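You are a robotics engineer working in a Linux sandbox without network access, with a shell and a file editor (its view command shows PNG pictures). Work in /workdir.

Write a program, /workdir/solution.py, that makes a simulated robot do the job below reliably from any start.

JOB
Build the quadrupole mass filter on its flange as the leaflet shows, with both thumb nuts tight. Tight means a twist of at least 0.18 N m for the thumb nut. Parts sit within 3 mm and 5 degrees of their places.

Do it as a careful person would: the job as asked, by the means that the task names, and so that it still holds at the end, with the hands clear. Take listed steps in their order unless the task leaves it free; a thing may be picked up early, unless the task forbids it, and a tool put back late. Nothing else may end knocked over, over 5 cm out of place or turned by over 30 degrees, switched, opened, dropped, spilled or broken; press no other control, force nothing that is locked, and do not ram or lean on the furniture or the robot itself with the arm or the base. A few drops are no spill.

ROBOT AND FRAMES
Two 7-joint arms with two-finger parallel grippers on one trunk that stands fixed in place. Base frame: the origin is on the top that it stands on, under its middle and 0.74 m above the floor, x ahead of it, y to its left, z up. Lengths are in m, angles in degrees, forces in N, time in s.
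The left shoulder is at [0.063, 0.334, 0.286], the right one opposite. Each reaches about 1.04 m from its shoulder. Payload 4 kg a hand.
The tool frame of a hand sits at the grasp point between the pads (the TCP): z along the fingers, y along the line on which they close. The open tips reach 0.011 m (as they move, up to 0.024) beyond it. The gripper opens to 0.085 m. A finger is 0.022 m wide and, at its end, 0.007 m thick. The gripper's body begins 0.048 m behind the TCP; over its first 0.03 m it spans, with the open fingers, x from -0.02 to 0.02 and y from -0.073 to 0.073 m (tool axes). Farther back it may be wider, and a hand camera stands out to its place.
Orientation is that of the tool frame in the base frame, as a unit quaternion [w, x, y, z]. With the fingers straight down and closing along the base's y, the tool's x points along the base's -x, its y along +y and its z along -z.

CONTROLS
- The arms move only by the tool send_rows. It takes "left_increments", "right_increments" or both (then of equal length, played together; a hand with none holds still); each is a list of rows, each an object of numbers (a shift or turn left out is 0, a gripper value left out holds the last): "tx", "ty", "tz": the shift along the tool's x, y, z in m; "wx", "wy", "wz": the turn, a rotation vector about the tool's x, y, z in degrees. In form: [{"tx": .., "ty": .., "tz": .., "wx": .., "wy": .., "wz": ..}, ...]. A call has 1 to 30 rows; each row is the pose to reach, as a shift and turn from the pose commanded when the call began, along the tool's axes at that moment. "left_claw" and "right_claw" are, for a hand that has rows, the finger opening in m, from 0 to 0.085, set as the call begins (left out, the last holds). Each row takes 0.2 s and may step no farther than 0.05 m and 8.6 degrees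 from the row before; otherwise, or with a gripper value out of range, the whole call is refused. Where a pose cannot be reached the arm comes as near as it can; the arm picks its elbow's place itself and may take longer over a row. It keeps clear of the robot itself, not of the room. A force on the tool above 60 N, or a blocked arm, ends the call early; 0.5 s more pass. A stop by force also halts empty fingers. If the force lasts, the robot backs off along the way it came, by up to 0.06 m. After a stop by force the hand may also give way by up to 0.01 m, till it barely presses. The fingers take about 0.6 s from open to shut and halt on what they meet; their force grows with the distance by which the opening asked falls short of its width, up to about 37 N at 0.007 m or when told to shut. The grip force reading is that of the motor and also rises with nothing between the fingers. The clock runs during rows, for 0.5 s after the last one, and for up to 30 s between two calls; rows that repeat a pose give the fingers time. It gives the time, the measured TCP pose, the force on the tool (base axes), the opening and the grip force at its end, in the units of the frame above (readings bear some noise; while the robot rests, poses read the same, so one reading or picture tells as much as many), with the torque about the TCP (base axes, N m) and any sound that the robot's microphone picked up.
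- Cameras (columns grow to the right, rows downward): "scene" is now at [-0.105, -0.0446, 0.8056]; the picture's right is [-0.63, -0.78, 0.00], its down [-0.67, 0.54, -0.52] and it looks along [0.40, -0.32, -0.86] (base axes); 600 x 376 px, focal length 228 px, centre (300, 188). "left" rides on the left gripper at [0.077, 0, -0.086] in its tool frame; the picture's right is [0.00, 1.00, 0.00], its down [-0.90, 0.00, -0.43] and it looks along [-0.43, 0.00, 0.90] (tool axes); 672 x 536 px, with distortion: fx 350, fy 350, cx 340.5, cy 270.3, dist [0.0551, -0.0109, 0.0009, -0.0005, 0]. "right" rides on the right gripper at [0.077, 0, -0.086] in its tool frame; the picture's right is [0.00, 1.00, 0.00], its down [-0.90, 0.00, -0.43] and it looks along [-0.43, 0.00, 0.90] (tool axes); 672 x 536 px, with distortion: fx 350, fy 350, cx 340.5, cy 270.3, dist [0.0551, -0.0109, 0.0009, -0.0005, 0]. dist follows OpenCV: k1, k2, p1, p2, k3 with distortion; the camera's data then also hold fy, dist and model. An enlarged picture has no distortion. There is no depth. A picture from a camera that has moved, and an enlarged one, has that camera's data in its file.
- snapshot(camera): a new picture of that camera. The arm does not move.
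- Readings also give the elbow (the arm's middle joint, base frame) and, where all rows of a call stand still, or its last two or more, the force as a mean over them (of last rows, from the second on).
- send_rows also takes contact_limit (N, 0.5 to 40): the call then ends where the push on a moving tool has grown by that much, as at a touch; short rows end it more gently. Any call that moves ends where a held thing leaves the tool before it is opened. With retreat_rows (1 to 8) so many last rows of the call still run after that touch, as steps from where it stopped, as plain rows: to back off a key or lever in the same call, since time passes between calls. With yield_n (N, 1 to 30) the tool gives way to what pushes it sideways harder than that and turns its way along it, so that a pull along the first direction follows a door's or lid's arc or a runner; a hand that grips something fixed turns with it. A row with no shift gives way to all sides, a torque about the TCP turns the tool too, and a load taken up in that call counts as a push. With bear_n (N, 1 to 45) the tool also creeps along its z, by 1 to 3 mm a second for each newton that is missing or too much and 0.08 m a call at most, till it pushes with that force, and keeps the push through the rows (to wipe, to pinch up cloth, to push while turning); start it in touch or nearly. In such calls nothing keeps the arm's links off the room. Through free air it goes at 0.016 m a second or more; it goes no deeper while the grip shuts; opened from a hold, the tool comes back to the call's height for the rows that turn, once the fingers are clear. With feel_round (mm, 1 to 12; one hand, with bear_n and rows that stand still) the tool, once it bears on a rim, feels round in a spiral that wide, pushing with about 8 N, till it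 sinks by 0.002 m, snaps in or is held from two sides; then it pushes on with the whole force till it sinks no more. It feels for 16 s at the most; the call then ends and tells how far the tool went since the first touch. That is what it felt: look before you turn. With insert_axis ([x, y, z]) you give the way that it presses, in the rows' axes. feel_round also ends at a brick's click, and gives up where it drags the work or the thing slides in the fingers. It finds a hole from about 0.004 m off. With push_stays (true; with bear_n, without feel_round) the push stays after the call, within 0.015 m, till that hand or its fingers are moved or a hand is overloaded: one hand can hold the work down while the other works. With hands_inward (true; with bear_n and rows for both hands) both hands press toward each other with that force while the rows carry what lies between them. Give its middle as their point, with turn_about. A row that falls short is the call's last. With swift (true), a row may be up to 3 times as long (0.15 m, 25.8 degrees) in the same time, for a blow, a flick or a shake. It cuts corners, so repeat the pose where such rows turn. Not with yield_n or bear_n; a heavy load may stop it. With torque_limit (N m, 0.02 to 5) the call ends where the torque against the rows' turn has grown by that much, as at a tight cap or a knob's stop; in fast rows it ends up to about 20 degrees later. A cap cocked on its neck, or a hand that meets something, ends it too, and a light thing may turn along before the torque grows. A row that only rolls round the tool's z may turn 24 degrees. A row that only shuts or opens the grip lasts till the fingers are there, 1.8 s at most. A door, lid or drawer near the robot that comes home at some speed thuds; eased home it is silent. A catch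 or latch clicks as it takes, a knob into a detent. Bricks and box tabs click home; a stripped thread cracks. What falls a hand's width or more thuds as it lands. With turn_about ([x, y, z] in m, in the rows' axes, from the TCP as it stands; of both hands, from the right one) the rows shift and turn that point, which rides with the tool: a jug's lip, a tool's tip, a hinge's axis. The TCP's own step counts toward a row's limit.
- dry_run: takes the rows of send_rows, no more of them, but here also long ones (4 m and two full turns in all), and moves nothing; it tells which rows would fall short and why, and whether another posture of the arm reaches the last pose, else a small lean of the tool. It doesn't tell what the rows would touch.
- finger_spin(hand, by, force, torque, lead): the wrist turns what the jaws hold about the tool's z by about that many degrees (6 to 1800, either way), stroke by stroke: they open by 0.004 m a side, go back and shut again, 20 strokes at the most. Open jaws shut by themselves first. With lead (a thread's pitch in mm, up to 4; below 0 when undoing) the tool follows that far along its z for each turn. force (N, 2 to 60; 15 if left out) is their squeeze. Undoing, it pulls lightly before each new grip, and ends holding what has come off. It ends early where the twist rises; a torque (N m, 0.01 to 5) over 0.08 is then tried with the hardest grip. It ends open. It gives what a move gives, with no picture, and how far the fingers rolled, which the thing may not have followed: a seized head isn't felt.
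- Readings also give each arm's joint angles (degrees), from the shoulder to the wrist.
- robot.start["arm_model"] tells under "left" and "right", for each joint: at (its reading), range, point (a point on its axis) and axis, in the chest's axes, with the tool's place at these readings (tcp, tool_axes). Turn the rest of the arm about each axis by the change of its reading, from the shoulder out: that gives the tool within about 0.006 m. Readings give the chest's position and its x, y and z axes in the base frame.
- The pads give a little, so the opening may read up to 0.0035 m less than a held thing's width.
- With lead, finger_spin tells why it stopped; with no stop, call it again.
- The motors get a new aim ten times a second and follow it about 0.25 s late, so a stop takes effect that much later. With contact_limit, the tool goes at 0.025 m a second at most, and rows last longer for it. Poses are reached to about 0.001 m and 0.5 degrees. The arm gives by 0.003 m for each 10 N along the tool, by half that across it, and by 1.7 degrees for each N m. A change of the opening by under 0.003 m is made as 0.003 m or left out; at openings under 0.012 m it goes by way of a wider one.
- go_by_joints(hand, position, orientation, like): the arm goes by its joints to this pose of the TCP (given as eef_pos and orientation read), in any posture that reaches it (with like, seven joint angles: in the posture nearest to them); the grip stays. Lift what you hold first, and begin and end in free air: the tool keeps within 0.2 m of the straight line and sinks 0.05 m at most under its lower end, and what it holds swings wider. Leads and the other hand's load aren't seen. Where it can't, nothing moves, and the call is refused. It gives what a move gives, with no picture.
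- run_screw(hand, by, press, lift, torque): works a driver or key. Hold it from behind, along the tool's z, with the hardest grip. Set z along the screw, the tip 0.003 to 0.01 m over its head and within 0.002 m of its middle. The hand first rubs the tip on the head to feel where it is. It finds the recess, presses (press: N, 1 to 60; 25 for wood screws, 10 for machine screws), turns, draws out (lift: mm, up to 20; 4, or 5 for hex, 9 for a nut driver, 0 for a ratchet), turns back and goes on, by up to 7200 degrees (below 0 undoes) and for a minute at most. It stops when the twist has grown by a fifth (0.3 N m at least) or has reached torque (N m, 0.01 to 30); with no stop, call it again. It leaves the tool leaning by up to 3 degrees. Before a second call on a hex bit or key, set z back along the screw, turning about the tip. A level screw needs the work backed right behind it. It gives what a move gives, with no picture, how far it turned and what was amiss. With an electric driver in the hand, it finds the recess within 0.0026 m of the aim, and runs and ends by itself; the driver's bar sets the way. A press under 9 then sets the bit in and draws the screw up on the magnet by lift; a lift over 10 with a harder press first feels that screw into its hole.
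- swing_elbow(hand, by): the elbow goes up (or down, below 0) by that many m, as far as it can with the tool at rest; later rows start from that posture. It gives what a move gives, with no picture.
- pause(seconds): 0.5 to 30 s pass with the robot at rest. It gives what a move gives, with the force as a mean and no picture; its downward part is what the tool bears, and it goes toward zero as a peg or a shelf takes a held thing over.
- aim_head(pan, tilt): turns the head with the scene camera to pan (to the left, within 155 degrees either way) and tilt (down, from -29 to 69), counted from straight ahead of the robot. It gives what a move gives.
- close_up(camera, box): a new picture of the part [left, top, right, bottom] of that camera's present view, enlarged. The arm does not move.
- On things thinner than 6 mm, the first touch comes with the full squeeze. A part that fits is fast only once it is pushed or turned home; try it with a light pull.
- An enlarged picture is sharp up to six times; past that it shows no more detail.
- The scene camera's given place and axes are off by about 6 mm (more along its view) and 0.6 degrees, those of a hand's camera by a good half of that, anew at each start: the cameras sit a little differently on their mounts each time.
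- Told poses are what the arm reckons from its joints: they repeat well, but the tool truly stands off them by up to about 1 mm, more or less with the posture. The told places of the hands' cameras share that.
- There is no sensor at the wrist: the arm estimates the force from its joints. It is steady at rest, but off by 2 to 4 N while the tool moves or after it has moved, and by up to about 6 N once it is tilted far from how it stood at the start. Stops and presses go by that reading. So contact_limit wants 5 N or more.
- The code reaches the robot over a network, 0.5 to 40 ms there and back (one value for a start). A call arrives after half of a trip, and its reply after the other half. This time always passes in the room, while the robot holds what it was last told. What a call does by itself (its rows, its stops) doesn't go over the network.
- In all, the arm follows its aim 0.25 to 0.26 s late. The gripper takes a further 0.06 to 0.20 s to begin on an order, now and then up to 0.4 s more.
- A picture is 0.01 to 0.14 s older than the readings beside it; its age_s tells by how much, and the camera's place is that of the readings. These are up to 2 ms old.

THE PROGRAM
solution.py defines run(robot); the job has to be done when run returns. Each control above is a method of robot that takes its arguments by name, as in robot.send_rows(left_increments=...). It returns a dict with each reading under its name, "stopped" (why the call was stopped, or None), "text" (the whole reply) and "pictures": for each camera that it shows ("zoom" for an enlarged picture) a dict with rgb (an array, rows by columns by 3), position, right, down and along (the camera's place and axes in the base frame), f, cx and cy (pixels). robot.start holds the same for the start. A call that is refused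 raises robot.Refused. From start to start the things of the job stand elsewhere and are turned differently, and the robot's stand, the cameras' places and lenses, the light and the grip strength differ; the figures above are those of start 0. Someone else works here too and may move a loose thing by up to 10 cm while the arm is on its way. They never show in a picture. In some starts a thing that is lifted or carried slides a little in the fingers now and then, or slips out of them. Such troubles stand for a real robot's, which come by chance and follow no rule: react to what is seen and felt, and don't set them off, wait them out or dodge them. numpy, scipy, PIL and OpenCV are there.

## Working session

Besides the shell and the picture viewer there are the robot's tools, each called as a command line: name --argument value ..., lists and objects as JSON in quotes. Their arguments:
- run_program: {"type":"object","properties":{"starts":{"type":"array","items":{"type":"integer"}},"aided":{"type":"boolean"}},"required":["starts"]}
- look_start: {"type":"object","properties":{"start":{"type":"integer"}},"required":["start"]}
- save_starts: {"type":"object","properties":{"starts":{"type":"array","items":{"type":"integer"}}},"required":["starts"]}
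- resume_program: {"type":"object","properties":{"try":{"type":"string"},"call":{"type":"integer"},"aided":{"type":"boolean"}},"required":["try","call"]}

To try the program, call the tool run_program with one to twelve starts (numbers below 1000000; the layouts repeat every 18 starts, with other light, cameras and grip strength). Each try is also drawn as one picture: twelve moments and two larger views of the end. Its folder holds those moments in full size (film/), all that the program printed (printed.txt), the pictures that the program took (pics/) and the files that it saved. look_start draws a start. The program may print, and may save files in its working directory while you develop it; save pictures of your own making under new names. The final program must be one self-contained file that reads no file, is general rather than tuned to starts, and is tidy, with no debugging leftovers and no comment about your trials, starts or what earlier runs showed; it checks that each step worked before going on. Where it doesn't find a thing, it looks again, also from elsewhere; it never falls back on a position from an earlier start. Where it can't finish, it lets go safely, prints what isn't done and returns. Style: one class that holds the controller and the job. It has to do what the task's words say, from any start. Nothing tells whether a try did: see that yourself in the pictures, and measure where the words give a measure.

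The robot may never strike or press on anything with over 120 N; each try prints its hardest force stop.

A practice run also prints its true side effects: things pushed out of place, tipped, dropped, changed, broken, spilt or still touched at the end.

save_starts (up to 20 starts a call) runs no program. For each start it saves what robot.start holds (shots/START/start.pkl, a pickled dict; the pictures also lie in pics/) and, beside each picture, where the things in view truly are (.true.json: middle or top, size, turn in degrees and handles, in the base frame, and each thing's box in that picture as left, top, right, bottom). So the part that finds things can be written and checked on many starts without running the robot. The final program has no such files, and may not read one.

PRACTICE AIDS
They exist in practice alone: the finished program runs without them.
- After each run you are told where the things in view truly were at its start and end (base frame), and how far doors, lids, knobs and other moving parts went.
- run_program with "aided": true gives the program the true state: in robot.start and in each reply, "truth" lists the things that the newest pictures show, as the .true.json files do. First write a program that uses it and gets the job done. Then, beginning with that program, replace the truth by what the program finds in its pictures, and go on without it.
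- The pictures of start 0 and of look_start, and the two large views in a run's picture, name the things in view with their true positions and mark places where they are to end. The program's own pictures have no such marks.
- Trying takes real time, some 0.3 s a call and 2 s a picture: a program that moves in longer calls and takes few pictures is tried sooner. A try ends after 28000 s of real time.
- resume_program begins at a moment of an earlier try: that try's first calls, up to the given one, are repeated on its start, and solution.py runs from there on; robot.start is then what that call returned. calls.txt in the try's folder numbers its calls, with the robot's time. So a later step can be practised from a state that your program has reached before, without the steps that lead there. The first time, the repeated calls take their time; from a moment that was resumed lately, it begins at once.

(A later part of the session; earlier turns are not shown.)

```bash
cd /workdir; cat dev/p0_head.py dev/p0_init.py dev/p1_vision.py
```

```text
"""Builds the quadrupole mass filter on its flange, as its leaflet shows.

Every thing is found by fitting a model of its edges to the pictures. Poses are 4 x 4 matrices in the
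base frame. A thing's own frame lies in the middle of its underside, z up, x along its length.
"""
from contextlib import suppress
from heapq import heappop, heappush
from itertools import count, product
from types import SimpleNamespace

import cv2
import numpy as np
from numpy.linalg import inv, norm
from scipy.linalg import block_diag
from scipy.optimize import least_squares
from scipy.spatial.transform import Rotation

MM = 0.001
UP = np.array([0.0, 0.0, 1.0])
SHOULDER = {"left": np.array([0.063, 0.334, 0.286]), "right": np.array([0.063, -0.334, 0.286])}
OTHER = {"left": "right", "right": "left"}
UPPER_ARM, FOREARM, HAND_LENGTH = 0.421, 0.314, 0.310


def turn(axis, degrees):
    return Rotation.from_euler(axis, degrees, degrees=True).as_matrix()


def rotation(vector):
    return Rotation.from_rotvec(vector).as_matrix()


def rotation_vector(axes):
    return Rotation.from_matrix(axes).as_rotvec()


def frame(place=(0, 0, 0), axes=np.eye(3)):
    pose = np.eye(4)
    pose[:3, :3], pose[:3, 3] = axes, place
    return pose


def shifted(pose, by):
    return frame(pose[:3, 3] + by, pose[:3, :3])


def carry(pose, points):
    return np.asarray(points) @ pose[:3, :3].T + pose[:3, 3]


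def distance(a, b):
    return norm(a[:3, 3] - b[:3, 3])


def alike(a, b, within):
    """Whether two poses lie so near each other, and are turned by less than 4 degrees."""
    return distance(a, b) < within and norm(rotation_vector(a[:3, :3].T @ b[:3, :3])) < np.radians(4)


def unit(vectors):
    return vectors / np.maximum(norm(vectors, axis=-1, keepdims=True), 1e-12)


def azimuth(vector):
    return np.degrees(np.arctan2(vector[1], vector[0]))


def angle(a, b):
    return np.degrees(np.arccos(np.clip(unit(a) @ unit(b), -1, 1)))


def wrap(degrees):
    return (degrees + 180) % 360 - 180


def swing(a, b):
    """The shortest turn from one direction to another, as a rotation vector."""
    return unit(np.cross(a, b)) * np.radians(angle(a, b))


def down(yaw, lean=0):
    """Tool axes with the fingers down and the wrist leaning toward the yaw."""
    return turn("z", yaw) @ turn("y", lean) @ np.diag([-1.0, 1.0, -1.0])


def fingertip(opening):
    """How far the fingers reach beyond the TCP."""
    return np.sqrt(0.05715 ** 2 - (opening / 2 - 0.0052) ** 2) - 0.0328


# An edge model has one row for each sample, in mm: point, direction, the normals of the two faces
# that meet there, and the radius by which the edge is rounded.
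def samples(points, direction, face_a, face_b, radius=0.0):
    columns = [np.broadcast_to(np.asarray(c, float), np.shape(points)) for c in (points, direction, face_a, face_b)]
    return np.column_stack(columns + [np.full(len(points), radius)])


def circle(radius, z, x=0, y=0, up=1, outer=False, rounding=0.0):
    a = np.linspace(0, 2 * np.pi, int(np.clip(4 * radius, 14, 64)), endpoint=False)
    out = np.column_stack([np.cos(a), np.sin(a), 0 * a])
    return samples(out * radius + (x, y, z), np.cross(UP, out), up * UP, out if outer else up * UP, rounding)


def line(a, b, face_a, face_b, radius=0.0):
    a, b = np.array(a, float), np.array(b, float)
    number = int(np.clip(norm(b - a) / 2.5, 2, 28))
    return samples(a + np.outer((np.arange(number) + 0.5) / number, b - a), unit(b - a), face_a, face_b, radius)


def shaft(radius, low, high, x=0):
    return np.vstack([line((x, 0, low), (x, 0, high), 0, 0, side * radius) for side in (-1, 1)])


def block(length, width, low, high, x=0, y=0):
    rows = []
    for sign, (z, up) in product((-1, 1), ((low, -UP), (high, UP))):
        across, along = y + sign * width / 2, x + sign * length / 2
        rows.append(line((x - length / 2, across, z), (x + length / 2, across, z), up, (0, sign, 0)))
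        rows.append(line((along, y - width / 2, z), (along, y + width / 2, z), up, (sign, 0, 0)))
    return np.vstack(rows)


def plate(height, centre_face=None, rod_faces=()):
    rows = [block(92, 40, 0, height), circle(2.5, 0, up=-1)]
    rows.append(circle(2.5, height) if centre_face is None else centre_face)
    for up in (-1, 1):
        rows += [circle(3.6, height * (up > 0), x, up=up) for x in (-34, 34)]
        rows += [circle(6.35, height * (up > 0), x, y, up) for x, y in product((-8, 8), repeat=2) if up in rod_faces]
    return np.vstack(rows)


def tube(height):
    ends = [circle(r, height * (up > 0), up=up) for up in (-1, 1) for r in (4.0, 6.6)]
    rims = [circle(6.6, z, up=up, outer=True, rounding=0.4) for z, up in ((0.4, -1), (height - 0.4, 1))]
    return np.vstack(ends + rims + [shaft(7, 1, height - 1)])


BOLT_HOLES = [(52 * np.cos(a), 52 * np.sin(a)) for a in np.radians(np.arange(22.5, 360, 45))]
EDGES = {
    "flange": np.vstack([circle(3.15, 16, x, y) for x, y in BOLT_HOLES] + [circle(59, 16)]),
    "studs": np.vstack([shaft(3, 30, 150, x) for x in (-34, 34)] + [circle(2, 153, x) for x in (-34, 34)]),
    "pole board": np.vstack([block(184, 152, 0, 8), block(160, 24, 8, 38, y=56)]),
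    "lens board": np.vstack([block(224, 140, 0, 8)] + [block(6, 34, 8, 16, x) for x in (-82, -38, 38, 82)]),
    "entrance lens": plate(3),
    "white collar": plate(16, rod_faces=(1,)),
    "pink collar": plate(12, rod_faces=(-1, 1)),
    "exit lens": plate(3, np.vstack([circle(8, 7, outer=True), circle(4, 7)])),
    "sleeve": tube(64),
    "spacer": tube(15),
    "rod": np.vstack([shaft(6, 3, 97), circle(4, 0, up=-1), circle(4, 100),
                      circle(6, 2.4, up=-1, outer=True, rounding=0.01), circle(6, 97.6, outer=True, rounding=0.01)]),
    "nut": np.vstack([circle(12.35, 15), circle(3.85, 15), circle(12.6, 4.6, up=-1, outer=True),
                      circle(3.85, 0, up=-1), shaft(12.7, 5, 14)]),
}
FLANGE = np.vstack([EDGES["flange"], EDGES["studs"]])


# A solid is a box whose upright edges may be rounded: middle, axes, half sizes and that radius.
def solid(low, high, length=0, width=0, radius=0, x=0, y=0):
    sizes = np.array([length / 2, width / 2, (high - low) / 2, radius])
    return np.r_[x * MM, y * MM, (low + high) / 2 * MM, np.eye(3).ravel(), sizes * MM]


def placed(solids, pose):
    solids = np.reshape(solids, (-1, 16))
    axes = solids[:, 3:12].reshape(-1, 3, 3) @ pose[:3, :3].T
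    return np.column_stack([carry(pose, solids[:, :3]), axes.reshape(-1, 9), solids[:, 12:]])


def box_sizes(solids):
    return solids[..., 12:15] + solids[..., 15:] * (1, 1, 0)


def corners(one):
    return one[:3] + (np.array(list(product((-1, 1), repeat=3))) * box_sizes(one)) @ one[3:12].reshape(3, 3)


def outline(kind, pose):
    return np.vstack([corners(one) for one in placed(SOLIDS[kind], pose)])


def gaps(poses, own, others):
    """For each pose, how near the solids that ride on it come to each of the others; up to 30 mm."""
    moved = np.array([placed(own, pose) for pose in poses])
    apart = others[:, :3] - moved[:, :, None, :3]
    sizes = norm(box_sizes(own), axis=1)[:, None] + norm(box_sizes(others), axis=1)
    result = np.full(apart.shape[:3], 30 * MM)
    near = np.nonzero(norm(apart, axis=3) - sizes < 30 * MM)
    a, b, apart = moved[near[:2]], others[near[2]], apart[near][:, :, None]
    axes_a, axes_b = a[:, 3:12].reshape(-1, 3, 3), b[:, 3:12].reshape(-1, 3, 3)
    nearest = np.clip((axes_a @ apart)[..., 0], -box_sizes(a), box_sizes(a))
    radial = (apart[..., 0] - np.einsum("ki,kij->kj", nearest, axes_a))[:, None]
    radial = radial @ axes_b[:, :2].transpose(0, 2, 1) @ axes_b[:, :2]
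    crossed = np.cross(axes_a[:, :, None], axes_b[:, None]).reshape(-1, 9, 3)
    ways = unit(np.hstack([axes_a, axes_b, crossed, radial]) + 1e-9)
    gap = np.abs(ways @ apart)[..., 0]
    for one, axes in ((a, axes_a), (b, axes_b)):
        local = np.abs(ways @ axes.transpose(0, 2, 1))
        gap -= (local @ one[:, 12:15, None])[..., 0] + norm(local[..., :2], axis=2) * one[:, 15:]
    result[near] = np.minimum(gap.max(1), 30 * MM)
    return result.min(1)


def hand_solids(width, opening):
    """The space that a hand takes while its fingers move between two openings; the fingers come first."""
    tip, inner, outer = fingertip(width) / MM, width / 2 / MM, opening / 2 / MM
    links = ((tip - 38, tip, 22, 7.5), (tip - 55, tip - 20, 28, 20), (-80, tip - 38, 40, 32))
    fingers = [solid(low, high, length, outer + thick - inner, y=side * (outer + thick + inner) / 2)
               for (low, high, length, thick), side in product(links, (-1, 1))]
    return np.array(fingers + [solid(-80, -48, 40, 80), solid(-350, -80, radius=46), solid(-130, -80, 80, 50, x=62)])


TABLE = solid(-100, 0, 4000, 4000)
SOLIDS = {
    "flange": [solid(0, 16, radius=59)] + [solid(16, high, radius=radius, x=x)
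                                           for x in (-34, 34) for high, radius in ((24, 7), (153, 3))],
    "pole board": [solid(0, 8, 184, 152), solid(8, 38, 160, 24, y=56)] + [solid(8, 20, radius=3, x=x)
                                                                          for x in (-66, -22, 22, 66)],
    "lens board": [solid(0, 8, 224, 140)] + [solid(8, 16, 6, 124, x=x) for x in (-82, -38, 38, 82)],
    "entrance lens": [solid(0, 3, 92, 40)],
    "white collar": [solid(0, 16, 92, 40)],
    "pink collar": [solid(0, 12, 92, 40)],
    "exit lens": [solid(0, 3, 92, 40), solid(3, 7, radius=8)],
    "sleeve": [solid(0, 64, radius=7)],
    "spacer": [solid(0, 15, radius=7)],
    "rod": [solid(0, 100, radius=6)],
    "nut": [solid(0, 15, radius=12.8)],
}


def part(board, height, width, either_way, depths, red_green, red_blue, brightness=(0, 9)):
    """A part's measures, how deep the fingers may take it, and the ranges of its colour's log ratios."""
    return SimpleNamespace(board=board, height=height * MM, width=width * MM, depths=np.array(depths) * MM,
                           round=width < 40, either_way=either_way, colour=np.array([red_green, red_blue, brightness]))


PARTS = {
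    "entrance lens": part("lens board", 3, 40, False, (7, 4.5, 2.3, 0), (-0.12, 0.1), (-0.35, 0.22)),
    "white collar": part("lens board", 16, 40, False, (11, 8, 5), (-0.1, 0.09), (-0.2, 0.22), (0.85, 9)),
    "pink collar": part("lens board", 12, 40, True, (10, 7, 4.5), (0.08, 0.4), (0.03, 0.5)),
    "exit lens": part("lens board", 3, 40, False, (7, 4.5, 2.3, 0), (-0.05, 0.5), (0.45, 3)),
    "sleeve": part("pole board", 64, 14, True, (14, 20), (-0.15, 0.09), (-0.35, 0.2)),
    "spacer": part("pole board", 15, 14, True, (11, 8), (0.02, 0.26), (0.18, 0.65)),
    "rod": part("pole board", 100, 12, True, (9, 13), (-0.05, 0.5), (0.6, 3)),
    "nut": part("pole board", 15, 25, False, (10, 7.5), (-0.25, 0.2), (-0.4, 0.25), (0, 0.7)),
}


def step(kind, x, y, z, latest, entry=153):
    """Where a part sits on the flange, the height from which it may be let go, and where it first meets a guide."""
    return SimpleNamespace(kind=kind, seat=np.array([x, y, z]) * MM, latest=latest * MM, entry=entry * MM)


LEAFLET = [
    step("entrance lens", 0, 0, 24, 100),
    step("white collar", 0, 0, 27, 100),
    *(step("sleeve", x, 0, 43, 110) for x in (-34, 34)),
    step("pink collar", 0, 0, 107, 126),
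    *(step("rod", x, y, 31, 54, entry=119) for x, y in ((-8, 8), (8, -8), (8, 8), (-8, -8))),
    *(step("spacer", x, 0, 119, 129) for x in (-34, 34)),
    step("exit lens", 0, 0, 134, 146),
    *(step("nut", x, 0, 137, 143) for x in (-34, 34)),
]
STUD_STEP = 135 * MM  # below it the studs are a little thicker
THREAD_START = 143.3 * MM  # a nut slides down to here before it has to be turned


class Builder:
    """Controls the robot and does the job. A setback is raised as a RuntimeError."""

    def __init__(self, robot):
        self.robot, self.now = robot, robot.start
        self.dice = np.random.default_rng(0)
        self.aim = {hand: self.tool(hand) for hand in SHOULDER}
        self.lenses = {hand: self.prepared(robot.start["pictures"][hand]) for hand in SHOULDER}
        for hand, lens in self.lenses.items():
            lens.pose = inv(self.aim[hand]) @ lens.pose
        self.mounts = {hand: np.eye(4) for hand in SHOULDER}
        self.parked = set()
        self.flange, self.boards = np.eye(4), {}
        self.leads = {"lens board": [], "pole board": []}  # where the head's camera suggests each board
        self.loose, self.seated, self.held = [], [], None
        self.astray = {}  # for kinds of part that have left their board: where one was last known to be

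    # ---- Finding things in pictures ----

    @staticmethod
    def project(picture, points):
        local = (points - picture.pose[:3, 3]) @ picture.pose[:3, :3]
        return local[..., :2] / np.maximum(local[..., 2:], 0.01) * picture.f + picture.centre

    @staticmethod
    def visible_edges(edges, pose, eye):
        """The points and directions of those edges of a thing that face the eye."""
        points, along, face_a, face_b = edges[:, 0:3] * MM, edges[:, 3:6], edges[:, 6:9], edges[:, 9:12]
        radius = edges[:, 12:] * MM
        sight = carry(inv(pose), eye) - points
        front_a, front_b = np.sum(face_a * sight, 1) >= 0, np.sum(face_b * sight, 1) > 0
        side = unit(np.cross(along, sight))
        side[np.sum(side * (face_a + face_b), 1) < 0] *= -1
        shown = np.where(radius[:, 0] == 0, front_a | front_b, front_a ^ front_b)
        return carry(pose, (points + radius * side)[shown]), along[shown] @ pose[:3, :3].T

    @staticmethod
    def in_sight(points, eye, solids):
        """Which points no solid hides from the eye."""
        axes, sizes = solids[:, 3:12].reshape(-1, 3, 3), box_sizes(solids)[:, None] - 0.3 * MM
        begin = (points - solids[:, None, :3]) @ axes.transpose(0, 2, 1)
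        way = (eye - points) @ axes.transpose(0, 2, 1) + 1e-12
        enter, leave = np.sort([(-sizes - begin) / way, (sizes - begin) / way], axis=0)
        return ~np.any(np.maximum(enter.max(2), 0.003) < np.minimum(leave.min(2), 1), axis=0)

    def uncovered(self, edges, pose, picture, solids):
        return edges[self.in_sight(carry(pose, edges[:, :3] * MM), picture.pose[:3, 3], solids)]

    @staticmethod
    def edge_field(image):
        """For each pixel the edge's direction, at its double angle, with a length of up to 1 for its strength."""
        smooth = cv2.GaussianBlur(image, (0, 0), 1.0)
        gx, gy = cv2.Sobel(smooth, -1, 1, 0, scale=1 / 8), cv2.Sobel(smooth, -1, 0, 1, scale=1 / 8)
        field = np.dstack([np.mean(gx * gx - gy * gy, 2), np.mean(2 * gx * gy, 2)])
        strength = norm(field, axis=2, keepdims=True)
        return field / (strength + 0.02 * np.sqrt(strength) + 1e-5)

    @staticmethod
    def double_angle(directions):
        x, y = unit(directions).T
        return np.column_stack([y * y - x * x, -2 * x * y])

    def top_view(self, pictures, middle, reach, pixel):
        """The edge field of the level plane through a point, as seen from straight above."""
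        steps = np.arange(-int(reach / pixel), int(reach / pixel) + 1) * pixel
        places = np.dstack(np.meshgrid(steps, steps, 0.0)) + middle
        field, weight = np.zeros(places.shape[:2] + (2,), np.float32), np.zeros(places.shape[:2])
        for picture in pictures:
            at = self.project(picture, places).astype(np.float32)
            blur = 0.4 * pixel * picture.f / norm(picture.pose[:3, 3] - middle)
            flat = cv2.remap(cv2.GaussianBlur(picture.log, (0, 0), blur), at, None, cv2.INTER_LINEAR,
                             borderMode=cv2.BORDER_REPLICATE)
            margin = cv2.remap(picture.margin, at, None, cv2.INTER_NEAREST)
            better = margin > np.maximum(weight, 3)
            field[better], weight[better] = self.edge_field(flat)[better], margin[better]
        return field, places

    def search(self, pictures, edges, rest, level, middle, reach, pixel, yaws, most):
        """The likeliest poses of a thing that rests as given, by those of its edges that lie near a level."""
        field, places = self.top_view(pictures, np.r_[middle[:2], level], reach, pixel)
        best, best_yaw = np.zeros(field.shape[:2]), np.zeros(field.shape[:2])
        for yaw in yaws:
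            points, along = self.visible_edges(edges, frame(axes=turn("z", yaw)) @ rest, 10 * UP)
            near = np.abs(points[:, 2] - level) < 4.5 * MM
            cells = np.round(points[near, :2] / pixel).astype(int)
            half = np.abs(cells).max()
            kernel = np.zeros((2 * half + 1, 2 * half + 1, 2), np.float32)
            np.add.at(kernel, (cells[:, 1] + half, cells[:, 0] + half), self.double_angle(along[near, :2]) / near.sum())
            score = sum(cv2.filter2D(field[..., i], -1, kernel[..., i], borderType=cv2.BORDER_CONSTANT) for i in (0, 1))
            best_yaw[score > best] = yaw
            best = np.maximum(best, score)
        peaks = np.argwhere((best == cv2.dilate(best, np.ones((7, 7)))) & (best > 0.15))
        peaks = sorted(map(tuple, peaks), key=lambda p: -best[p])[:most]
        return [frame(places[p] * (1, 1, 0), turn("z", best_yaw[p])) @ rest for p in peaks]

    @staticmethod
    def nudged(pose, pivot, by):
        """The pose after a shift and a turn about the pivot."""
        turned = rotation(by[3:])
        return frame(pivot + by[:3] + turned @ (pose[:3, 3] - pivot), turned @ pose[:3, :3])

    def rough_fits(self, picture, edges, pose, pivot, spread):
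        """A few nudges within the spread that lay the model roughly on the picture's edges."""
        points, along = self.visible_edges(edges, pose, picture.pose[:3, 3])
        if len(points) < 12:
            return []
        points, along = points[::len(points) // 120 + 1], along[::len(points) // 120 + 1]
        wanted = self.double_angle(self.project(picture, points + along * MM) - self.project(picture, points))
        pixel = norm(pivot - picture.pose[:3, 3]) / picture.f
        nudges, width = np.zeros((1, 6)), 1.0
        for grain, keep in ((1.0 * MM, 24), (0.6 * MM, 12), (0.35 * MM, 4)):
            shrink = int(max(1, round(grain / pixel)))
            if shrink not in picture.fields:
                small = cv2.resize(picture.log, None, fx=1 / shrink, fy=1 / shrink, interpolation=cv2.INTER_AREA)
                picture.fields[shrink] = np.pad(self.edge_field(small), ((1, 1), (1, 1), (0, 0)))
            field = picture.fields[shrink]
            for _ in range(2):
                fresh = nudges[self.dice.integers(len(nudges), size=900)] + width * self.dice.normal(size=(900, 6))
                nudges = np.vstack([nudges, fresh])
                moves = nudges @ spread.T
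                moved = (points - pivot) @ rotation(-moves[:, 3:]) + pivot + moves[:, None, :3]
                at = ((self.project(picture, moved) + 0.5) / shrink + 1).astype(int)
                found = field[at[..., 1].clip(0, field.shape[0] - 1), at[..., 0].clip(0, field.shape[1] - 1)]
                score = np.sum(found * wanted, 2).mean(1) - 0.004 * np.sum(nudges ** 2, 1)
                nudges, width = nudges[np.argsort(-score)[:keep]], width * 0.6
        return nudges

    def edge_offsets(self, picture, edges, pose, reach):
        """For the model's points in view: how far off the nearest clear edge lies, and in which direction."""
        points, along = self.visible_edges(edges, pose, picture.pose[:3, 3])
        at = self.project(picture, points)
        inside = cv2.remap(picture.margin, at[None].astype(np.float32), None, cv2.INTER_NEAREST)[0] > 3
        if inside.sum() < 12:
            return None
        points, along, at = points[inside], along[inside], at[inside]
        tangent = unit(self.project(picture, points + along * MM) - at)
        normal = tangent[:, ::-1] * (1, -1)
        pixel = ((points - picture.pose[:3, 3]) @ picture.pose[:3, 2]) / picture.f
        span = max(reach / pixel.mean(), 1.2)
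        steps = np.arange(-int(4 * span) - 1, int(4 * span) + 2) / 2
        probes = (at[:, None] + normal[:, None] * steps[:, None]).astype(np.float32)
        gx, gy = (cv2.remap(g, probes, None, cv2.INTER_LINEAR) for g in picture.gradient)
        across, aslant = (norm(gx * d[:, None, :1] + gy * d[:, None, 1:], axis=2) for d in (normal, tangent))
        before, here, after = across[:, :-2], across[:, 1:-1], across[:, 2:]
        peak = (here >= before) & (here > after) & (here > 2 * aslant[:, 1:-1]) & (here > picture.grain)
        merit = peak * here / (here + 3 * picture.grain) * np.exp(-0.5 * (steps[1:-1] / span) ** 2)
        pick = np.arange(len(at)), merit.argmax(1)
        bend = np.maximum(2 * here[pick] - before[pick] - after[pick], 1e-9)
        offset = (steps[1:-1][pick[1]] + 0.25 * (after[pick] - before[pick]) / bend) * pixel
        sideways = unit(np.cross(along, points - picture.pose[:3, 3]))
        sideways *= np.sign(np.sum((sideways @ picture.pose[:3, :2]) * normal, 1))[:, None]
        return SimpleNamespace(points=points, sideways=sideways, offset=offset, merit=merit[pick],
                               pixel=pixel.mean(), share=inside.mean())

    def fit(self, picture, edges, pose, shift, twist, axes=(np.eye(3), np.eye(3)), pivot=None):
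        """Fits a model near a pose that may be off by so many mm and degrees along the given axes.

        Gives the pose, and as support the share of the model's edges that the picture shows there.
        """
        pivot = carry(pose, edges[:, :3].mean(0) * MM) if pivot is None else pivot
        spread = block_diag(*axes) * np.r_[np.multiply(shift, MM), np.radians(twist)]
        best = SimpleNamespace(pose=pose, support=0.0, merit=-1.0)
        for nudge in self.rough_fits(picture, edges, pose, pivot, spread):
            for reach in np.array([0.9, 0.6, 0.45, 0.3, 0.2, 0.2, 0.2]) * MM:
                by = spread @ nudge
                fitted = self.nudged(pose, pivot, by)
                seen = self.edge_offsets(picture, edges, fitted, reach)
                if seen is None:
                    break
                scale = max(reach / 2, 0.6 * seen.pixel)
                weight = (seen.merit > 0) / (1 + (seen.offset / scale) ** 2) / (3 * scale) ** 2
                slope = np.hstack([seen.sideways, np.cross(seen.points - pivot - by[:3], seen.sideways)]) @ spread
                nudge = nudge + np.linalg.solve(slope.T * weight @ slope + np.eye(6),
                                                slope.T * weight @ seen.offset - nudge)
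            else:
                met = (seen.merit > 0) * np.exp(-0.5 * (seen.offset / (1.5 * scale)) ** 2)
                support = met.mean() * min(1.0, seen.share / 0.7)
                merit = support + 0.3 * np.mean(met * seen.merit) - 0.004 * nudge @ nudge
                if merit > best.merit:
                    best = SimpleNamespace(pose=self.nudged(pose, pivot, spread @ nudge), support=support, merit=merit)
        return best

    def prepared(self, shot, mount=np.eye(4), hidden=()):
        """A picture with what the fits need; hidden lists the solids that block its view."""
        axes = Rotation.from_matrix(np.column_stack([shot["right"], shot["down"], shot["along"]])).as_matrix()
        log = np.log(np.asarray(shot["rgb"], np.float32) + 30)
        smooth = cv2.GaussianBlur(log, (0, 0), 1.0)
        gradient = [cv2.Sobel(smooth, -1, *order, scale=1 / 8) for order in ((1, 0), (0, 1))]
        picture = SimpleNamespace(rgb=shot["rgb"], log=log, gradient=gradient, fields={}, f=shot["f"],
                                  centre=np.array([shot["cx"], shot["cy"]]) - 0.5,
                                  pose=frame(shot["position"], axes) @ mount, white=np.percentile(shot["rgb"], 70),
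                                  grain=max(0.004, 2.5 * float(np.median(norm(gradient[0], axis=2)))))
        clear = np.pad(np.ones(np.subtract(log.shape[:2], 2), np.uint8), 1)
        for one in hidden:
            cv2.fillConvexPoly(clear, cv2.convexHull(self.project(picture, corners(one)).astype(np.int32)), 0)
        picture.margin = cv2.distanceTransform(clear, cv2.DIST_L2, 3)
        return picture

    @staticmethod
    def solve_mount(sightings, flange):
        """The camera's true place on its mount, and the flange's pose, from several views of the flange."""
        def poses(x):
            return frame(x[:3], rotation(x[3:6])), frame(flange[:3, 3] + x[6:9], rotation(x[9:]) @ flange[:3, :3])

        def misfit(x):
            mount, pose = poses(x)
            errors = [inv(pose) @ camera @ mount @ seen for camera, seen in sightings]
            rows = [np.r_[e[:3, 3] / (0.3 * MM), rotation_vector(e[:3, :3]) / 0.0007] for e in errors]
            return np.concatenate(rows + [x[:3] / (5 * MM), x[3:6] / 0.01, [pose[2, 3] / MM], x[9:11] / 0.002])

        solved = least_squares(misfit, np.zeros(12), x_scale=MM, loss="soft_l1", f_scale=2)
        return *poses(solved.x), np.abs(solved.fun[:6 * len(sightings)]).max()
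```

```bash
cd /workdir; cat dev/p2_motion.py dev/p3_look.py
```

```text
    # ---- Moving ----

    def tool(self, hand):
        w, x, y, z = self.now[hand + "_orientation"]
        return frame(self.now[hand + "_eef_pos"], Rotation.from_quat([x, y, z, w]).as_matrix())

    def rows(self, hand, poses):
        moves = [inv(self.aim[hand]) @ pose for pose in poses]
        numbers = [np.r_[move[:3, 3], np.degrees(rotation_vector(move[:3, :3]))].tolist() for move in moves]
        return {hand + "_increments": [dict(zip(("tx", "ty", "tz", "wx", "wy", "wz"), row)) for row in numbers]}

    def play(self, hand, poses, opening=None, **options):
        """Runs through the poses and tells whether the hand got to the last."""
        if opening is not None:
            options[hand + "_claw"] = float(opening)
        for first in range(0, len(poses), 20):
            chunk = poses[first:first + 20]
            self.now = self.robot.send_rows(**self.rows(hand, chunk), **options)
            asked, reached = chunk[-1], self.tool(hand)
            error = inv(asked) @ reached
            off, askew = norm(error[:3, 3]), rotation_vector(error[:3, :3])
            missed = bool(self.now["stopped"]) or off > 4 * MM or norm(askew) > 0.05
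            drift = frame(0.4 * error[:3, 3], rotation(0.4 * askew))
            self.aim[hand] = reached if missed or off > 1.5 * MM else asked @ drift
            self.check_hold(hand)
            if missed:
                return False
        return True

    def check_hold(self, hand):
        if self.held and self.now[hand + "_gripper_width"] < PARTS[self.held.kind].width / 2:
            kind, self.astray[self.held.kind] = self.held.kind, (self.tool(hand) @ self.held.pose)[:3, 3]
            self.held = None
            raise RuntimeError(f"the {kind} slipped out of the fingers")

    @staticmethod
    def roll(hand, pose):
        """About how far the last joint stands from its middle."""
        upright = rotation(swing(pose[:3, 2], -UP)) @ pose[:3, :3]
        return wrap(azimuth(SHOULDER[hand] - carry(pose, -HAND_LENGTH * UP)) - azimuth(-upright[:, 0]))

    def strain(self, hand, pose):
        """A cost that grows toward the arm's limits and is infinite beyond them."""
        wrist = carry(pose, -HAND_LENGTH * UP)
        span, out = norm(wrist - SHOULDER[hand]), unit(wrist - SHOULDER[hand])
        roll = abs(self.roll(hand, pose))
        if not 0.255 < span < 0.728 or roll > 140:
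            return np.inf
        along = (span ** 2 + FOREARM ** 2 - UPPER_ARM ** 2) / (2 * span)
        forearm = along * out - np.sqrt(FOREARM ** 2 - along ** 2) * unit(UP - out * out[2])
        bend = angle(forearm, pose[:3, 2])
        from_other = min(norm((carry(pose, -back * UP) - SHOULDER[OTHER[hand]])[:2]) for back in (0.05, 0.15, 0.3))
        if bend > 114 or from_other < 0.1:
            return np.inf
        excess = np.array([(span - 0.67) * 25, (0.3 - span) * 15, (bend - 100) / 15, (0.14 - from_other) * 50])
        return np.maximum(excess, 0).sum() + 0.4 * (roll / 140) ** 2

    def line(self, hand, start, goal, step):
        """Poses from one to another, rolled the way that keeps the last joint in its range."""
        tip = swing(start[:3, 2], goal[:3, 2])
        twist = azimuth(((rotation(tip) @ start[:3, :3]).T @ goal[:3, :3])[:, 0])
        twist += 360 * round((self.roll(hand, goal) - self.roll(hand, start) - twist) / 360)
        degrees = np.degrees(norm(tip)) + abs(twist)
        number = int(max(distance(start, goal) / step, degrees / min(8, 600 * step))) + 1
        return [frame(start[:3, 3] + f * (goal[:3, 3] - start[:3, 3]),
                      rotation(f * tip) @ start[:3, :3] @ turn("z", f * twist))
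                for f in np.arange(1, number + 1) / number]

    def path(self, hand, stops, step):
        legs = zip([self.aim[hand]] + stops, stops)
        return [pose for start, goal in legs if not np.allclose(start, goal)
                for pose in self.line(hand, start, goal, step) + [goal]] or stops[-1:]

    def move(self, hand, goal, step=0.02, **options):
        return self.play(hand, self.path(hand, [goal], step), **options)

    def in_reach(self, hand, stops):
        poses = self.path(hand, stops, 0.05)
        poses = poses[::-(len(poses) // 28 + 1)][::-1]
        return "every row is in reach" in self.robot.dry_run(**self.rows(hand, poses))

    def route(self, hand, goal, then=()):
        """The stops of a way to the goal that keeps clear of all known things, or None."""
        start, opening = self.aim[hand], self.now[hand + "_gripper_width"]
        own, others = hand_solids(opening, opening), self.obstacles()
        if self.held:
            own = np.vstack([own, placed(SOLIDS[self.held.kind], self.held.pose)])
        at_ends = gaps([start, goal], own, others)

        def clear(stops):
            poses = self.path(hand, stops, 0.01)
            from_ends = np.array([[distance(pose, start), distance(pose, goal)] for pose in poses])
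            wanted = np.minimum((at_ends + 0.25 * np.maximum(from_ends - 0.04, 0)[..., None]).min(1), 0.02)
            return np.all(gaps(poses, own, others) > wanted - 2 * MM)

        def via(pose, aside, level):
            away = unit((pose[:3, 3] - SHOULDER[OTHER[hand]]) * (1, 1, 0) + (0.1, 0, 0))
            return shifted(pose, aside * away + UP * max(0, level - pose[2, 3]))

        top = max(start[2, 3], goal[2, 3])
        for leave, arrive in ((0, 0), (0.1, 0), (0, 0.1)):
            for level in (0, top, top + 0.04, top + 0.09, top + 0.15):
                stops = [via(start, leave, 0), via(start, leave, level),
                         via(goal, arrive, level), via(goal, arrive, 0), goal]
                if clear(stops):
                    if self.in_reach(hand, stops + list(then)):
                        return stops
                    break
        return None

    def travel(self, hand, goal, then=(), opening=None):
        """Goes to the goal if there is a way, and if the poses that are to follow are in reach."""
        self.park(OTHER[hand])
        stops = self.route(hand, goal, then)
        if stops is None:
            return False
        self.parked.discard(hand)
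        if not self.play(hand, self.path(hand, stops, 0.045), opening):
            raise RuntimeError(f"the {hand} arm was held up on its way")
        return True

    def unwind(self, hand):
        """Rolls the free hand back from the end of its last joint's range."""
        model = self.robot.start["arm_model"][hand]
        way = np.sign(np.dot(model["axis"][6], np.array(model["tool_axes"])[:, 2]))
        joint = way * self.now[hand + "_joint angles"][6]
        back = np.arange(8, abs(joint) - 82, 8) * -np.sign(joint)
        self.play(hand, [self.aim[hand] @ frame(axes=turn("z", degrees)) for degrees in back])

    def park(self, hand):
        """Takes an arm up and out of the way, with its elbow up."""
        if hand in self.parked:
            return
        place = np.array([0.3, 0.2, 0.36] if hand == "left" else [0.42, -0.55, 0.36])
        goal = frame(place, down(azimuth(SHOULDER[hand] - place)))
        self.move(hand, shifted(self.aim[hand], UP * max(0, 0.26 - self.aim[hand][2, 3])), 0.045)
        self.unwind(hand)
        if min(self.now[hand + "_joint angles"][1::2]) < 0:
            self.now = self.robot.go_by_joints(hand=hand, position=place.tolist(), like=[0, 20, 0, 90, 0, 75, 0],
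                                               orientation=np.roll(Rotation.from_matrix(goal[:3, :3]).as_quat(), 1).tolist())
            self.aim[hand] = self.tool(hand)
        if not self.move(hand, goal, 0.045):
            raise RuntimeError(f"the {hand} arm did not get out of the way")
        self.parked.add(hand)

    # ---- Looking ----

    def seated_solids(self, flange):
        return np.vstack([np.zeros((0, 16))] + [placed(SOLIDS[s.kind], flange @ frame(s.seat)) for s in self.seated])

    def fixtures(self):
        """The solids of the flange with its parts, and of the boards."""
        return np.vstack([placed(SOLIDS["flange"], self.flange), self.seated_solids(self.flange)]
                         + [placed(SOLIDS[name], pose) for name, pose in self.boards.items()])

    def obstacles(self, without=None):
        loose = [placed(SOLIDS[one.kind], one.pose) for one in self.loose if one is not without]
        return np.vstack([TABLE, self.fixtures()] + loose)

    def look(self, hand, points, margin, hidden=np.zeros((0, 16))):
        """An enlarged picture from a hand's camera that shows some points, with a margin round them."""
        tool, lens, opening = self.tool(hand), self.lenses[hand], self.now[hand + "_gripper_width"]
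        view = SimpleNamespace(pose=tool @ lens.pose @ self.mounts[hand], f=lens.f, centre=lens.centre)
        points, size = np.reshape(points, (-1, 3)), np.array(lens.rgb.shape[1::-1])
        at = self.project(view, points)
        reach = np.ptp(at, axis=0) / 2 + margin * lens.f / carry(inv(view.pose), points)[:, 2].mean()
        reach = size * np.clip(max(reach / size), 0.085, 0.5)
        middle = np.clip((at.min(0) + at.max(0)) / 2, reach, size - reach)
        box = np.r_[middle - reach, middle + reach].astype(int).tolist()
        shot = self.robot.close_up(camera=hand, box=box)["pictures"]["zoom"]
        fingers = placed(hand_solids(opening, opening)[:7], tool)
        return self.prepared(shot, self.mounts[hand], np.vstack([fingers, hidden]))

    def watch(self, point, away, views, hands=SHOULDER):
        """Brings a camera before a point and gives its hand, or None.

        Each view is a bearing from the arm's side, a tilt from the vertical and a roll, the best first.
        """
        options = []
        for hand, (rank, (bearing, tilt, roll)) in product(hands, enumerate(views)):
            toward = azimuth(SHOULDER[hand] - point)
            sight = turn("z", toward + bearing) @ turn("y", tilt) @ turn("z", -bearing)
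            axes = sight @ down(-roll, 10)
            goal = frame(point + away * sight[:, 2] - axes @ self.lenses[hand].pose[:3, 3], axes)
            options.append((self.strain(hand, goal) + 0.3 * rank + 0.8 * (hand in self.parked), hand, goal))
        for cost, hand, goal in sorted(options, key=lambda option: option[0]):
            if cost < np.inf and self.travel(hand, goal):
                return hand
        return None

    def overview(self):
        """Enlarged pictures of the table from the head."""
        view, pictures = self.prepared(self.robot.snapshot(camera="scene")["pictures"]["scene"]), []
        size = np.array(view.rgb.shape[1::-1])
        for x, y in product((0.08, 0.42, 0.76), (-0.34, 0.0)):
            at = self.project(view, np.array(list(product((x - 0.18, x + 0.18), (y - 0.18, y + 0.18), [0]))))
            low, high = np.clip([at.min(0), at.max(0)], 0, size).astype(int).tolist()
            if min(np.subtract(high, low)) > 20:
                pictures.append(self.prepared(self.robot.close_up(camera="scene", box=low + high)["pictures"]["zoom"]))
        return pictures

    def spot(self, pictures, name, middle, reach, most):
        """Fits of the flange's face or of a board, the best first."""
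        level, pixel, yaws = (16, 1.5, range(0, 45, 5)) if name == "flange" else (8, 3, range(-180, 180, 3))
        fits = []
        for guess in self.search(pictures, EDGES[name], np.eye(4), level * MM, middle, reach, pixel * MM, yaws, most):
            picture = min(pictures, key=lambda p: norm(self.project(p, guess[:3, 3]) - np.array(p.rgb.shape[1::-1]) / 2))
            fits.append(self.fit(picture, EDGES[name], guess, (2, 2, 2), (0.3, 0.3, 2)))
        return sorted(fits, key=lambda fit: -fit.merit)

    def fit_flange(self, picture, guess, with_parts=False, slack=1):
        """Fits what shows of the flange and its studs and, if asked, of the parts on it."""
        groups = [FLANGE] + [EDGES[s.kind] + np.r_[s.seat / MM, np.zeros(10)] for s in self.seated if with_parts]
        edges = self.uncovered(np.vstack(groups), guess, picture, self.seated_solids(guess))
        level = frame(guess[:3, 3] * (1, 1, 0), turn("z", azimuth(guess[:3, 0])))
        return self.fit(picture, edges, level, (1.5, 1.5, 0.4 * slack), (0.07 * slack, 0.07 * slack, 1.5))

    def find_flange(self, picture, slack=1):
        """Finds the flange and the way its studs lie, anywhere in a picture."""
        fits = []
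        for face in self.spot([picture], "flange", self.flange[:3, 3], 0.2, 3)[:1]:
            for degrees in range(0, 360, 45):
                fit = self.fit_flange(picture, face.pose @ frame(axes=turn("z", degrees)), True, slack)
                fit.merit -= 0.0002 * angle(fit.pose[:3, 0], self.flange[:3, 0])
                fits.append(fit)
        best = max(fits, key=lambda fit: fit.merit, default=None)
        if best and best.support > 0.45:
            self.flange = best.pose
            return True
        return False

    def measure_flange(self, hand):
        """Renews the flange's pose; False if it has to be looked at again."""
        hidden = placed(SOLIDS[self.held.kind], self.tool(hand) @ self.held.pose) if self.held else np.zeros((0, 16))
        points = carry(self.flange, FLANGE[:, :3] * MM)
        fit = self.fit_flange(self.look(hand, points, 8 * MM, hidden), self.flange)
        if fit.support > 0.5:
            self.flange = fit.pose
            return True
        self.find_flange(self.look(hand, points, 0.12, hidden))
        return False

    def calibrate(self, hand):
        """Learns how a hand's camera sits on its mount, from views of the flange."""
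        sightings = []
        for bearing, roll in ((180, 0), (90, 100), (0, 0), (-90, -100), (135, -50), (-135, 50)):
            middle = carry(self.flange, 0.02 * UP)
            if len(sightings) == 4 or not self.watch(middle, 0.29, [(bearing, t, roll) for t in (20, 12, 4, -4)], [hand]):
                continue
            if not sightings and not self.find_flange(self.look(hand, middle, 0.12), slack=10):
                return False
            picture = self.look(hand, carry(self.flange, FLANGE[:, :3] * MM), 12 * MM)
            fit = self.fit_flange(picture, self.flange, slack=10)
            fit = self.fit(picture, FLANGE, fit.pose, (1.5, 1.5, 4), (0.7, 0.7, 1.5))
            if fit.support > 0.55:
                sightings.append((picture.pose, inv(picture.pose) @ fit.pose))
        if len(sightings) < 3:
            return False
        mount, flange, misfit = self.solve_mount(sightings, self.flange)
        if misfit < 10:
            self.mounts[hand], self.flange = self.mounts[hand] @ mount, flange
        return misfit < 10

    def has_colour(self, picture, kind, pose):
        model = PARTS[kind]
        if model.round:
            radius = {"rod": 3, "nut": 8}.get(kind, 5.3)
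            points = circle(radius, model.height / MM)[:, :3] * MM
            if abs(pose[2, 2]) < 0.7:
                points = np.outer(np.linspace(0.1, 0.9, 15), model.height * UP)
        else:
            points = np.array(list(product((-0.04, -0.022, 0.022, 0.04), (-0.013, 0.013), [model.height])))
        at = self.project(picture, carry(pose, points))[None].astype(np.float32)
        red, green, blue = np.median(cv2.remap(picture.rgb, at, None, cv2.INTER_LINEAR)[0], axis=0) + 5.0
        colour = np.log(red / green), np.log(red / blue), max(red, green, blue) / picture.white
        return np.all((model.colour[:, 0] < colour) & (colour < model.colour[:, 1]))

    def rests(self, kind):
        """How a part may rest: its pose over the origin, the level of its clearest edges, and the yaws to try."""
        model, floor = PARTS[kind], 8 * MM if PARTS[kind].round else 14 * MM
        rests = [(frame(floor * UP), floor + model.height, [0] if model.round else range(0, 180, 5))]
        if kind in self.astray and model.round:
            level = model.width / 2 + 2 * MM
            rests.append((frame((model.height / 2, 0, level), turn("y", -90)), level, range(0, 180, 4)))
        return rests

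    def fit_part(self, picture, kind, pose, shift, twist):
        """Fits what shows of a part; its distance from the camera is the least certain."""
        model = PARTS[kind]
        edges = self.uncovered(EDGES[kind], pose, picture, self.fixtures())
        if len(edges) < 20:
            return SimpleNamespace(pose=pose, support=0.0, merit=-1.0)
        pivot = carry(pose, model.height * UP * (1 if pose[2, 2] > 0.7 else 0.5))
        sight = rotation(swing(UP, picture.pose[:3, 3] - pivot))
        twists = (twist, twist, 0.01) if model.round else (twist, twist, 4)
        return self.fit(picture, edges, pose, (shift, shift, 2.5 * shift), twists, (sight, pose[:3, :3]), pivot)

    def find_parts(self, picture, kinds, middle, reach):
        """The parts of these kinds that show in a picture, the clearest first."""
        found = []
        for kind in kinds:
            model = PARTS[kind]
            for rest, level, yaws in self.rests(kind):
                pixel, shift, twist = (0.7, 1.2, 1.5) if model.round else (1.5, 2, 10)
                guesses = self.search([picture], EDGES[kind], rest, level, middle, reach, pixel * MM, yaws, 40)
                for guess in [g for g in guesses if self.has_colour(picture, kind, g)][:self.left(kind) + 3]:
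                    fit = self.fit_part(picture, kind, guess, shift, twist)
                    if fit.support > (0.42 if model.round else 0.6) and self.has_colour(picture, kind, fit.pose):
                        found.append(SimpleNamespace(kind=kind, pose=fit.pose, merit=fit.merit))
        kept = []
        for one in sorted(found, key=lambda one: -one.merit):
            taken = np.vstack([self.seated_solids(self.flange), TABLE] + [placed(SOLIDS[k.kind], k.pose) for k in kept])
            free = gaps([one.pose], np.array(SOLIDS[one.kind]), taken).min() > -5 * MM
            if free and sum(k.kind == one.kind for k in kept) < self.left(one.kind):
                kept.append(one)
        return kept

    def left(self, kind):
        """How many parts of a kind are still to be put in."""
        return sum(s.kind == kind for s in LEAFLET[len(self.seated):])

    def survey(self, place, kinds, attempt=0):
        """Looks at a place from above, and renews what is known of the boards and parts there."""
        roll = (0, 60, -60, 110, -110)[attempt % 5]
        hand = self.watch(place, 0.33, [(0, tilt, roll) for tilt in (5, -8, 18, 30, -20)])
        if hand is None:
            return []
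        picture = self.look(hand, place, 0.135, self.seated_solids(self.flange))
        for name in {PARTS[kind].board for kind in kinds}:
            for fit in self.spot([picture], name, place, 0.25, 3)[:1]:
                if fit.support > 0.5:
                    self.boards[name] = fit.pose
        found = self.find_parts(picture, [kind for kind in kinds if self.left(kind)], place, 0.18)
        self.loose = found + [one for one in self.loose
                              if one.kind not in kinds or norm((one.pose[:3, 3] - place)[:2]) > 0.15]
        return found

    def locate(self, kind, attempt):
        """Finds the loose parts of a kind: where one was lost, on their board, or anywhere on the table."""
        board = PARTS[kind].board
        kinds = [other for other in PARTS if PARTS[other].board == board]
        places = [self.astray[kind]] if kind in self.astray else []
        places += [self.boards[board][:3, 3]] if board in self.boards else self.leads[board]
        raster = np.array(list(product(np.arange(0.06, 0.9, 0.16), np.arange(-0.32, 0.05, 0.17), [0])))
        places += sorted(raster, key=lambda place: norm(place - (places or [self.flange[:3, 3]])[0]))
        for number, place in enumerate(places):
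            if number == 1:
                self.astray.setdefault(kind, places[0])
            found = [one for one in self.survey(np.r_[place[:2], 0.03], kinds, attempt) if one.kind == kind]
            if found:
                return found
        raise RuntimeError(f"no {kind} is to be seen")

    def check_grip(self, hand):
        """Sees how the held part lies between the fingers, and renews what is known of it."""
        kind, tool = self.held.kind, self.tool(hand)
        pose, pivot = tool @ self.held.pose, carry(tool, (fingertip(PARTS[kind].width) - 5 * MM) * UP)
        picture = self.look(hand, outline(kind, pose), 10 * MM)
        axes = (tool[:3, :3], tool[:3, :3])
        near = self.fit(picture, EDGES[kind], pose, (0.6, 0.3, 0.6), (0.4, 0.6, 0.4), axes, pivot)
        far = self.fit(picture, EDGES[kind], pose, (3, 0.5, 3), (1.5, 5, 1.5), axes, pivot)
        if far.merit > near.merit + 0.02:
            near = self.fit(picture, EDGES[kind], far.pose, (1, 0.3, 1), (0.6, 1, 0.6), axes, pivot)
        if near.support < 0.42:
            raise RuntimeError(f"the {kind} cannot be made out between the fingers")
        self.held.pose = inv(tool) @ near.pose

    def inspect(self, step):
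        """The pose of a part on its stud or in its hole, at whatever height; None if it is not there."""
        twist = 0.3 if PARTS[step.kind].round else 1.0
        views = [(bearing, 22, roll) for bearing, roll in ((90, 60), (-90, -60), (0, 0), (180, 0), (45, 0), (-135, 0))]
        for attempt in range(3):
            hand = self.watch(carry(self.flange, 0.09 * UP), 0.23, views[2 * attempt:])
            if not (hand and self.measure_flange(hand)):
                continue
            poses = [self.flange @ frame(np.r_[step.seat[:2], height])
                     for height in np.arange(step.seat[2], step.entry + 3 * MM, 3 * MM)]
            picture = self.look(hand, [outline(step.kind, pose) for pose in (poses[0], poses[-1])], 5 * MM)
            fits = []
            for pose in poses:
                edges = self.uncovered(EDGES[step.kind], pose, picture, self.seated_solids(self.flange))
                fits.append(self.fit(picture, edges, pose, (0.4, 0.4, 1.2), (twist, twist, twist / 2)))
                if fits[-1].support > 0.7:
                    break
            best = max(fits, key=lambda fit: fit.merit)
            if best.support > 0.48:
                return best.pose
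        return None
```

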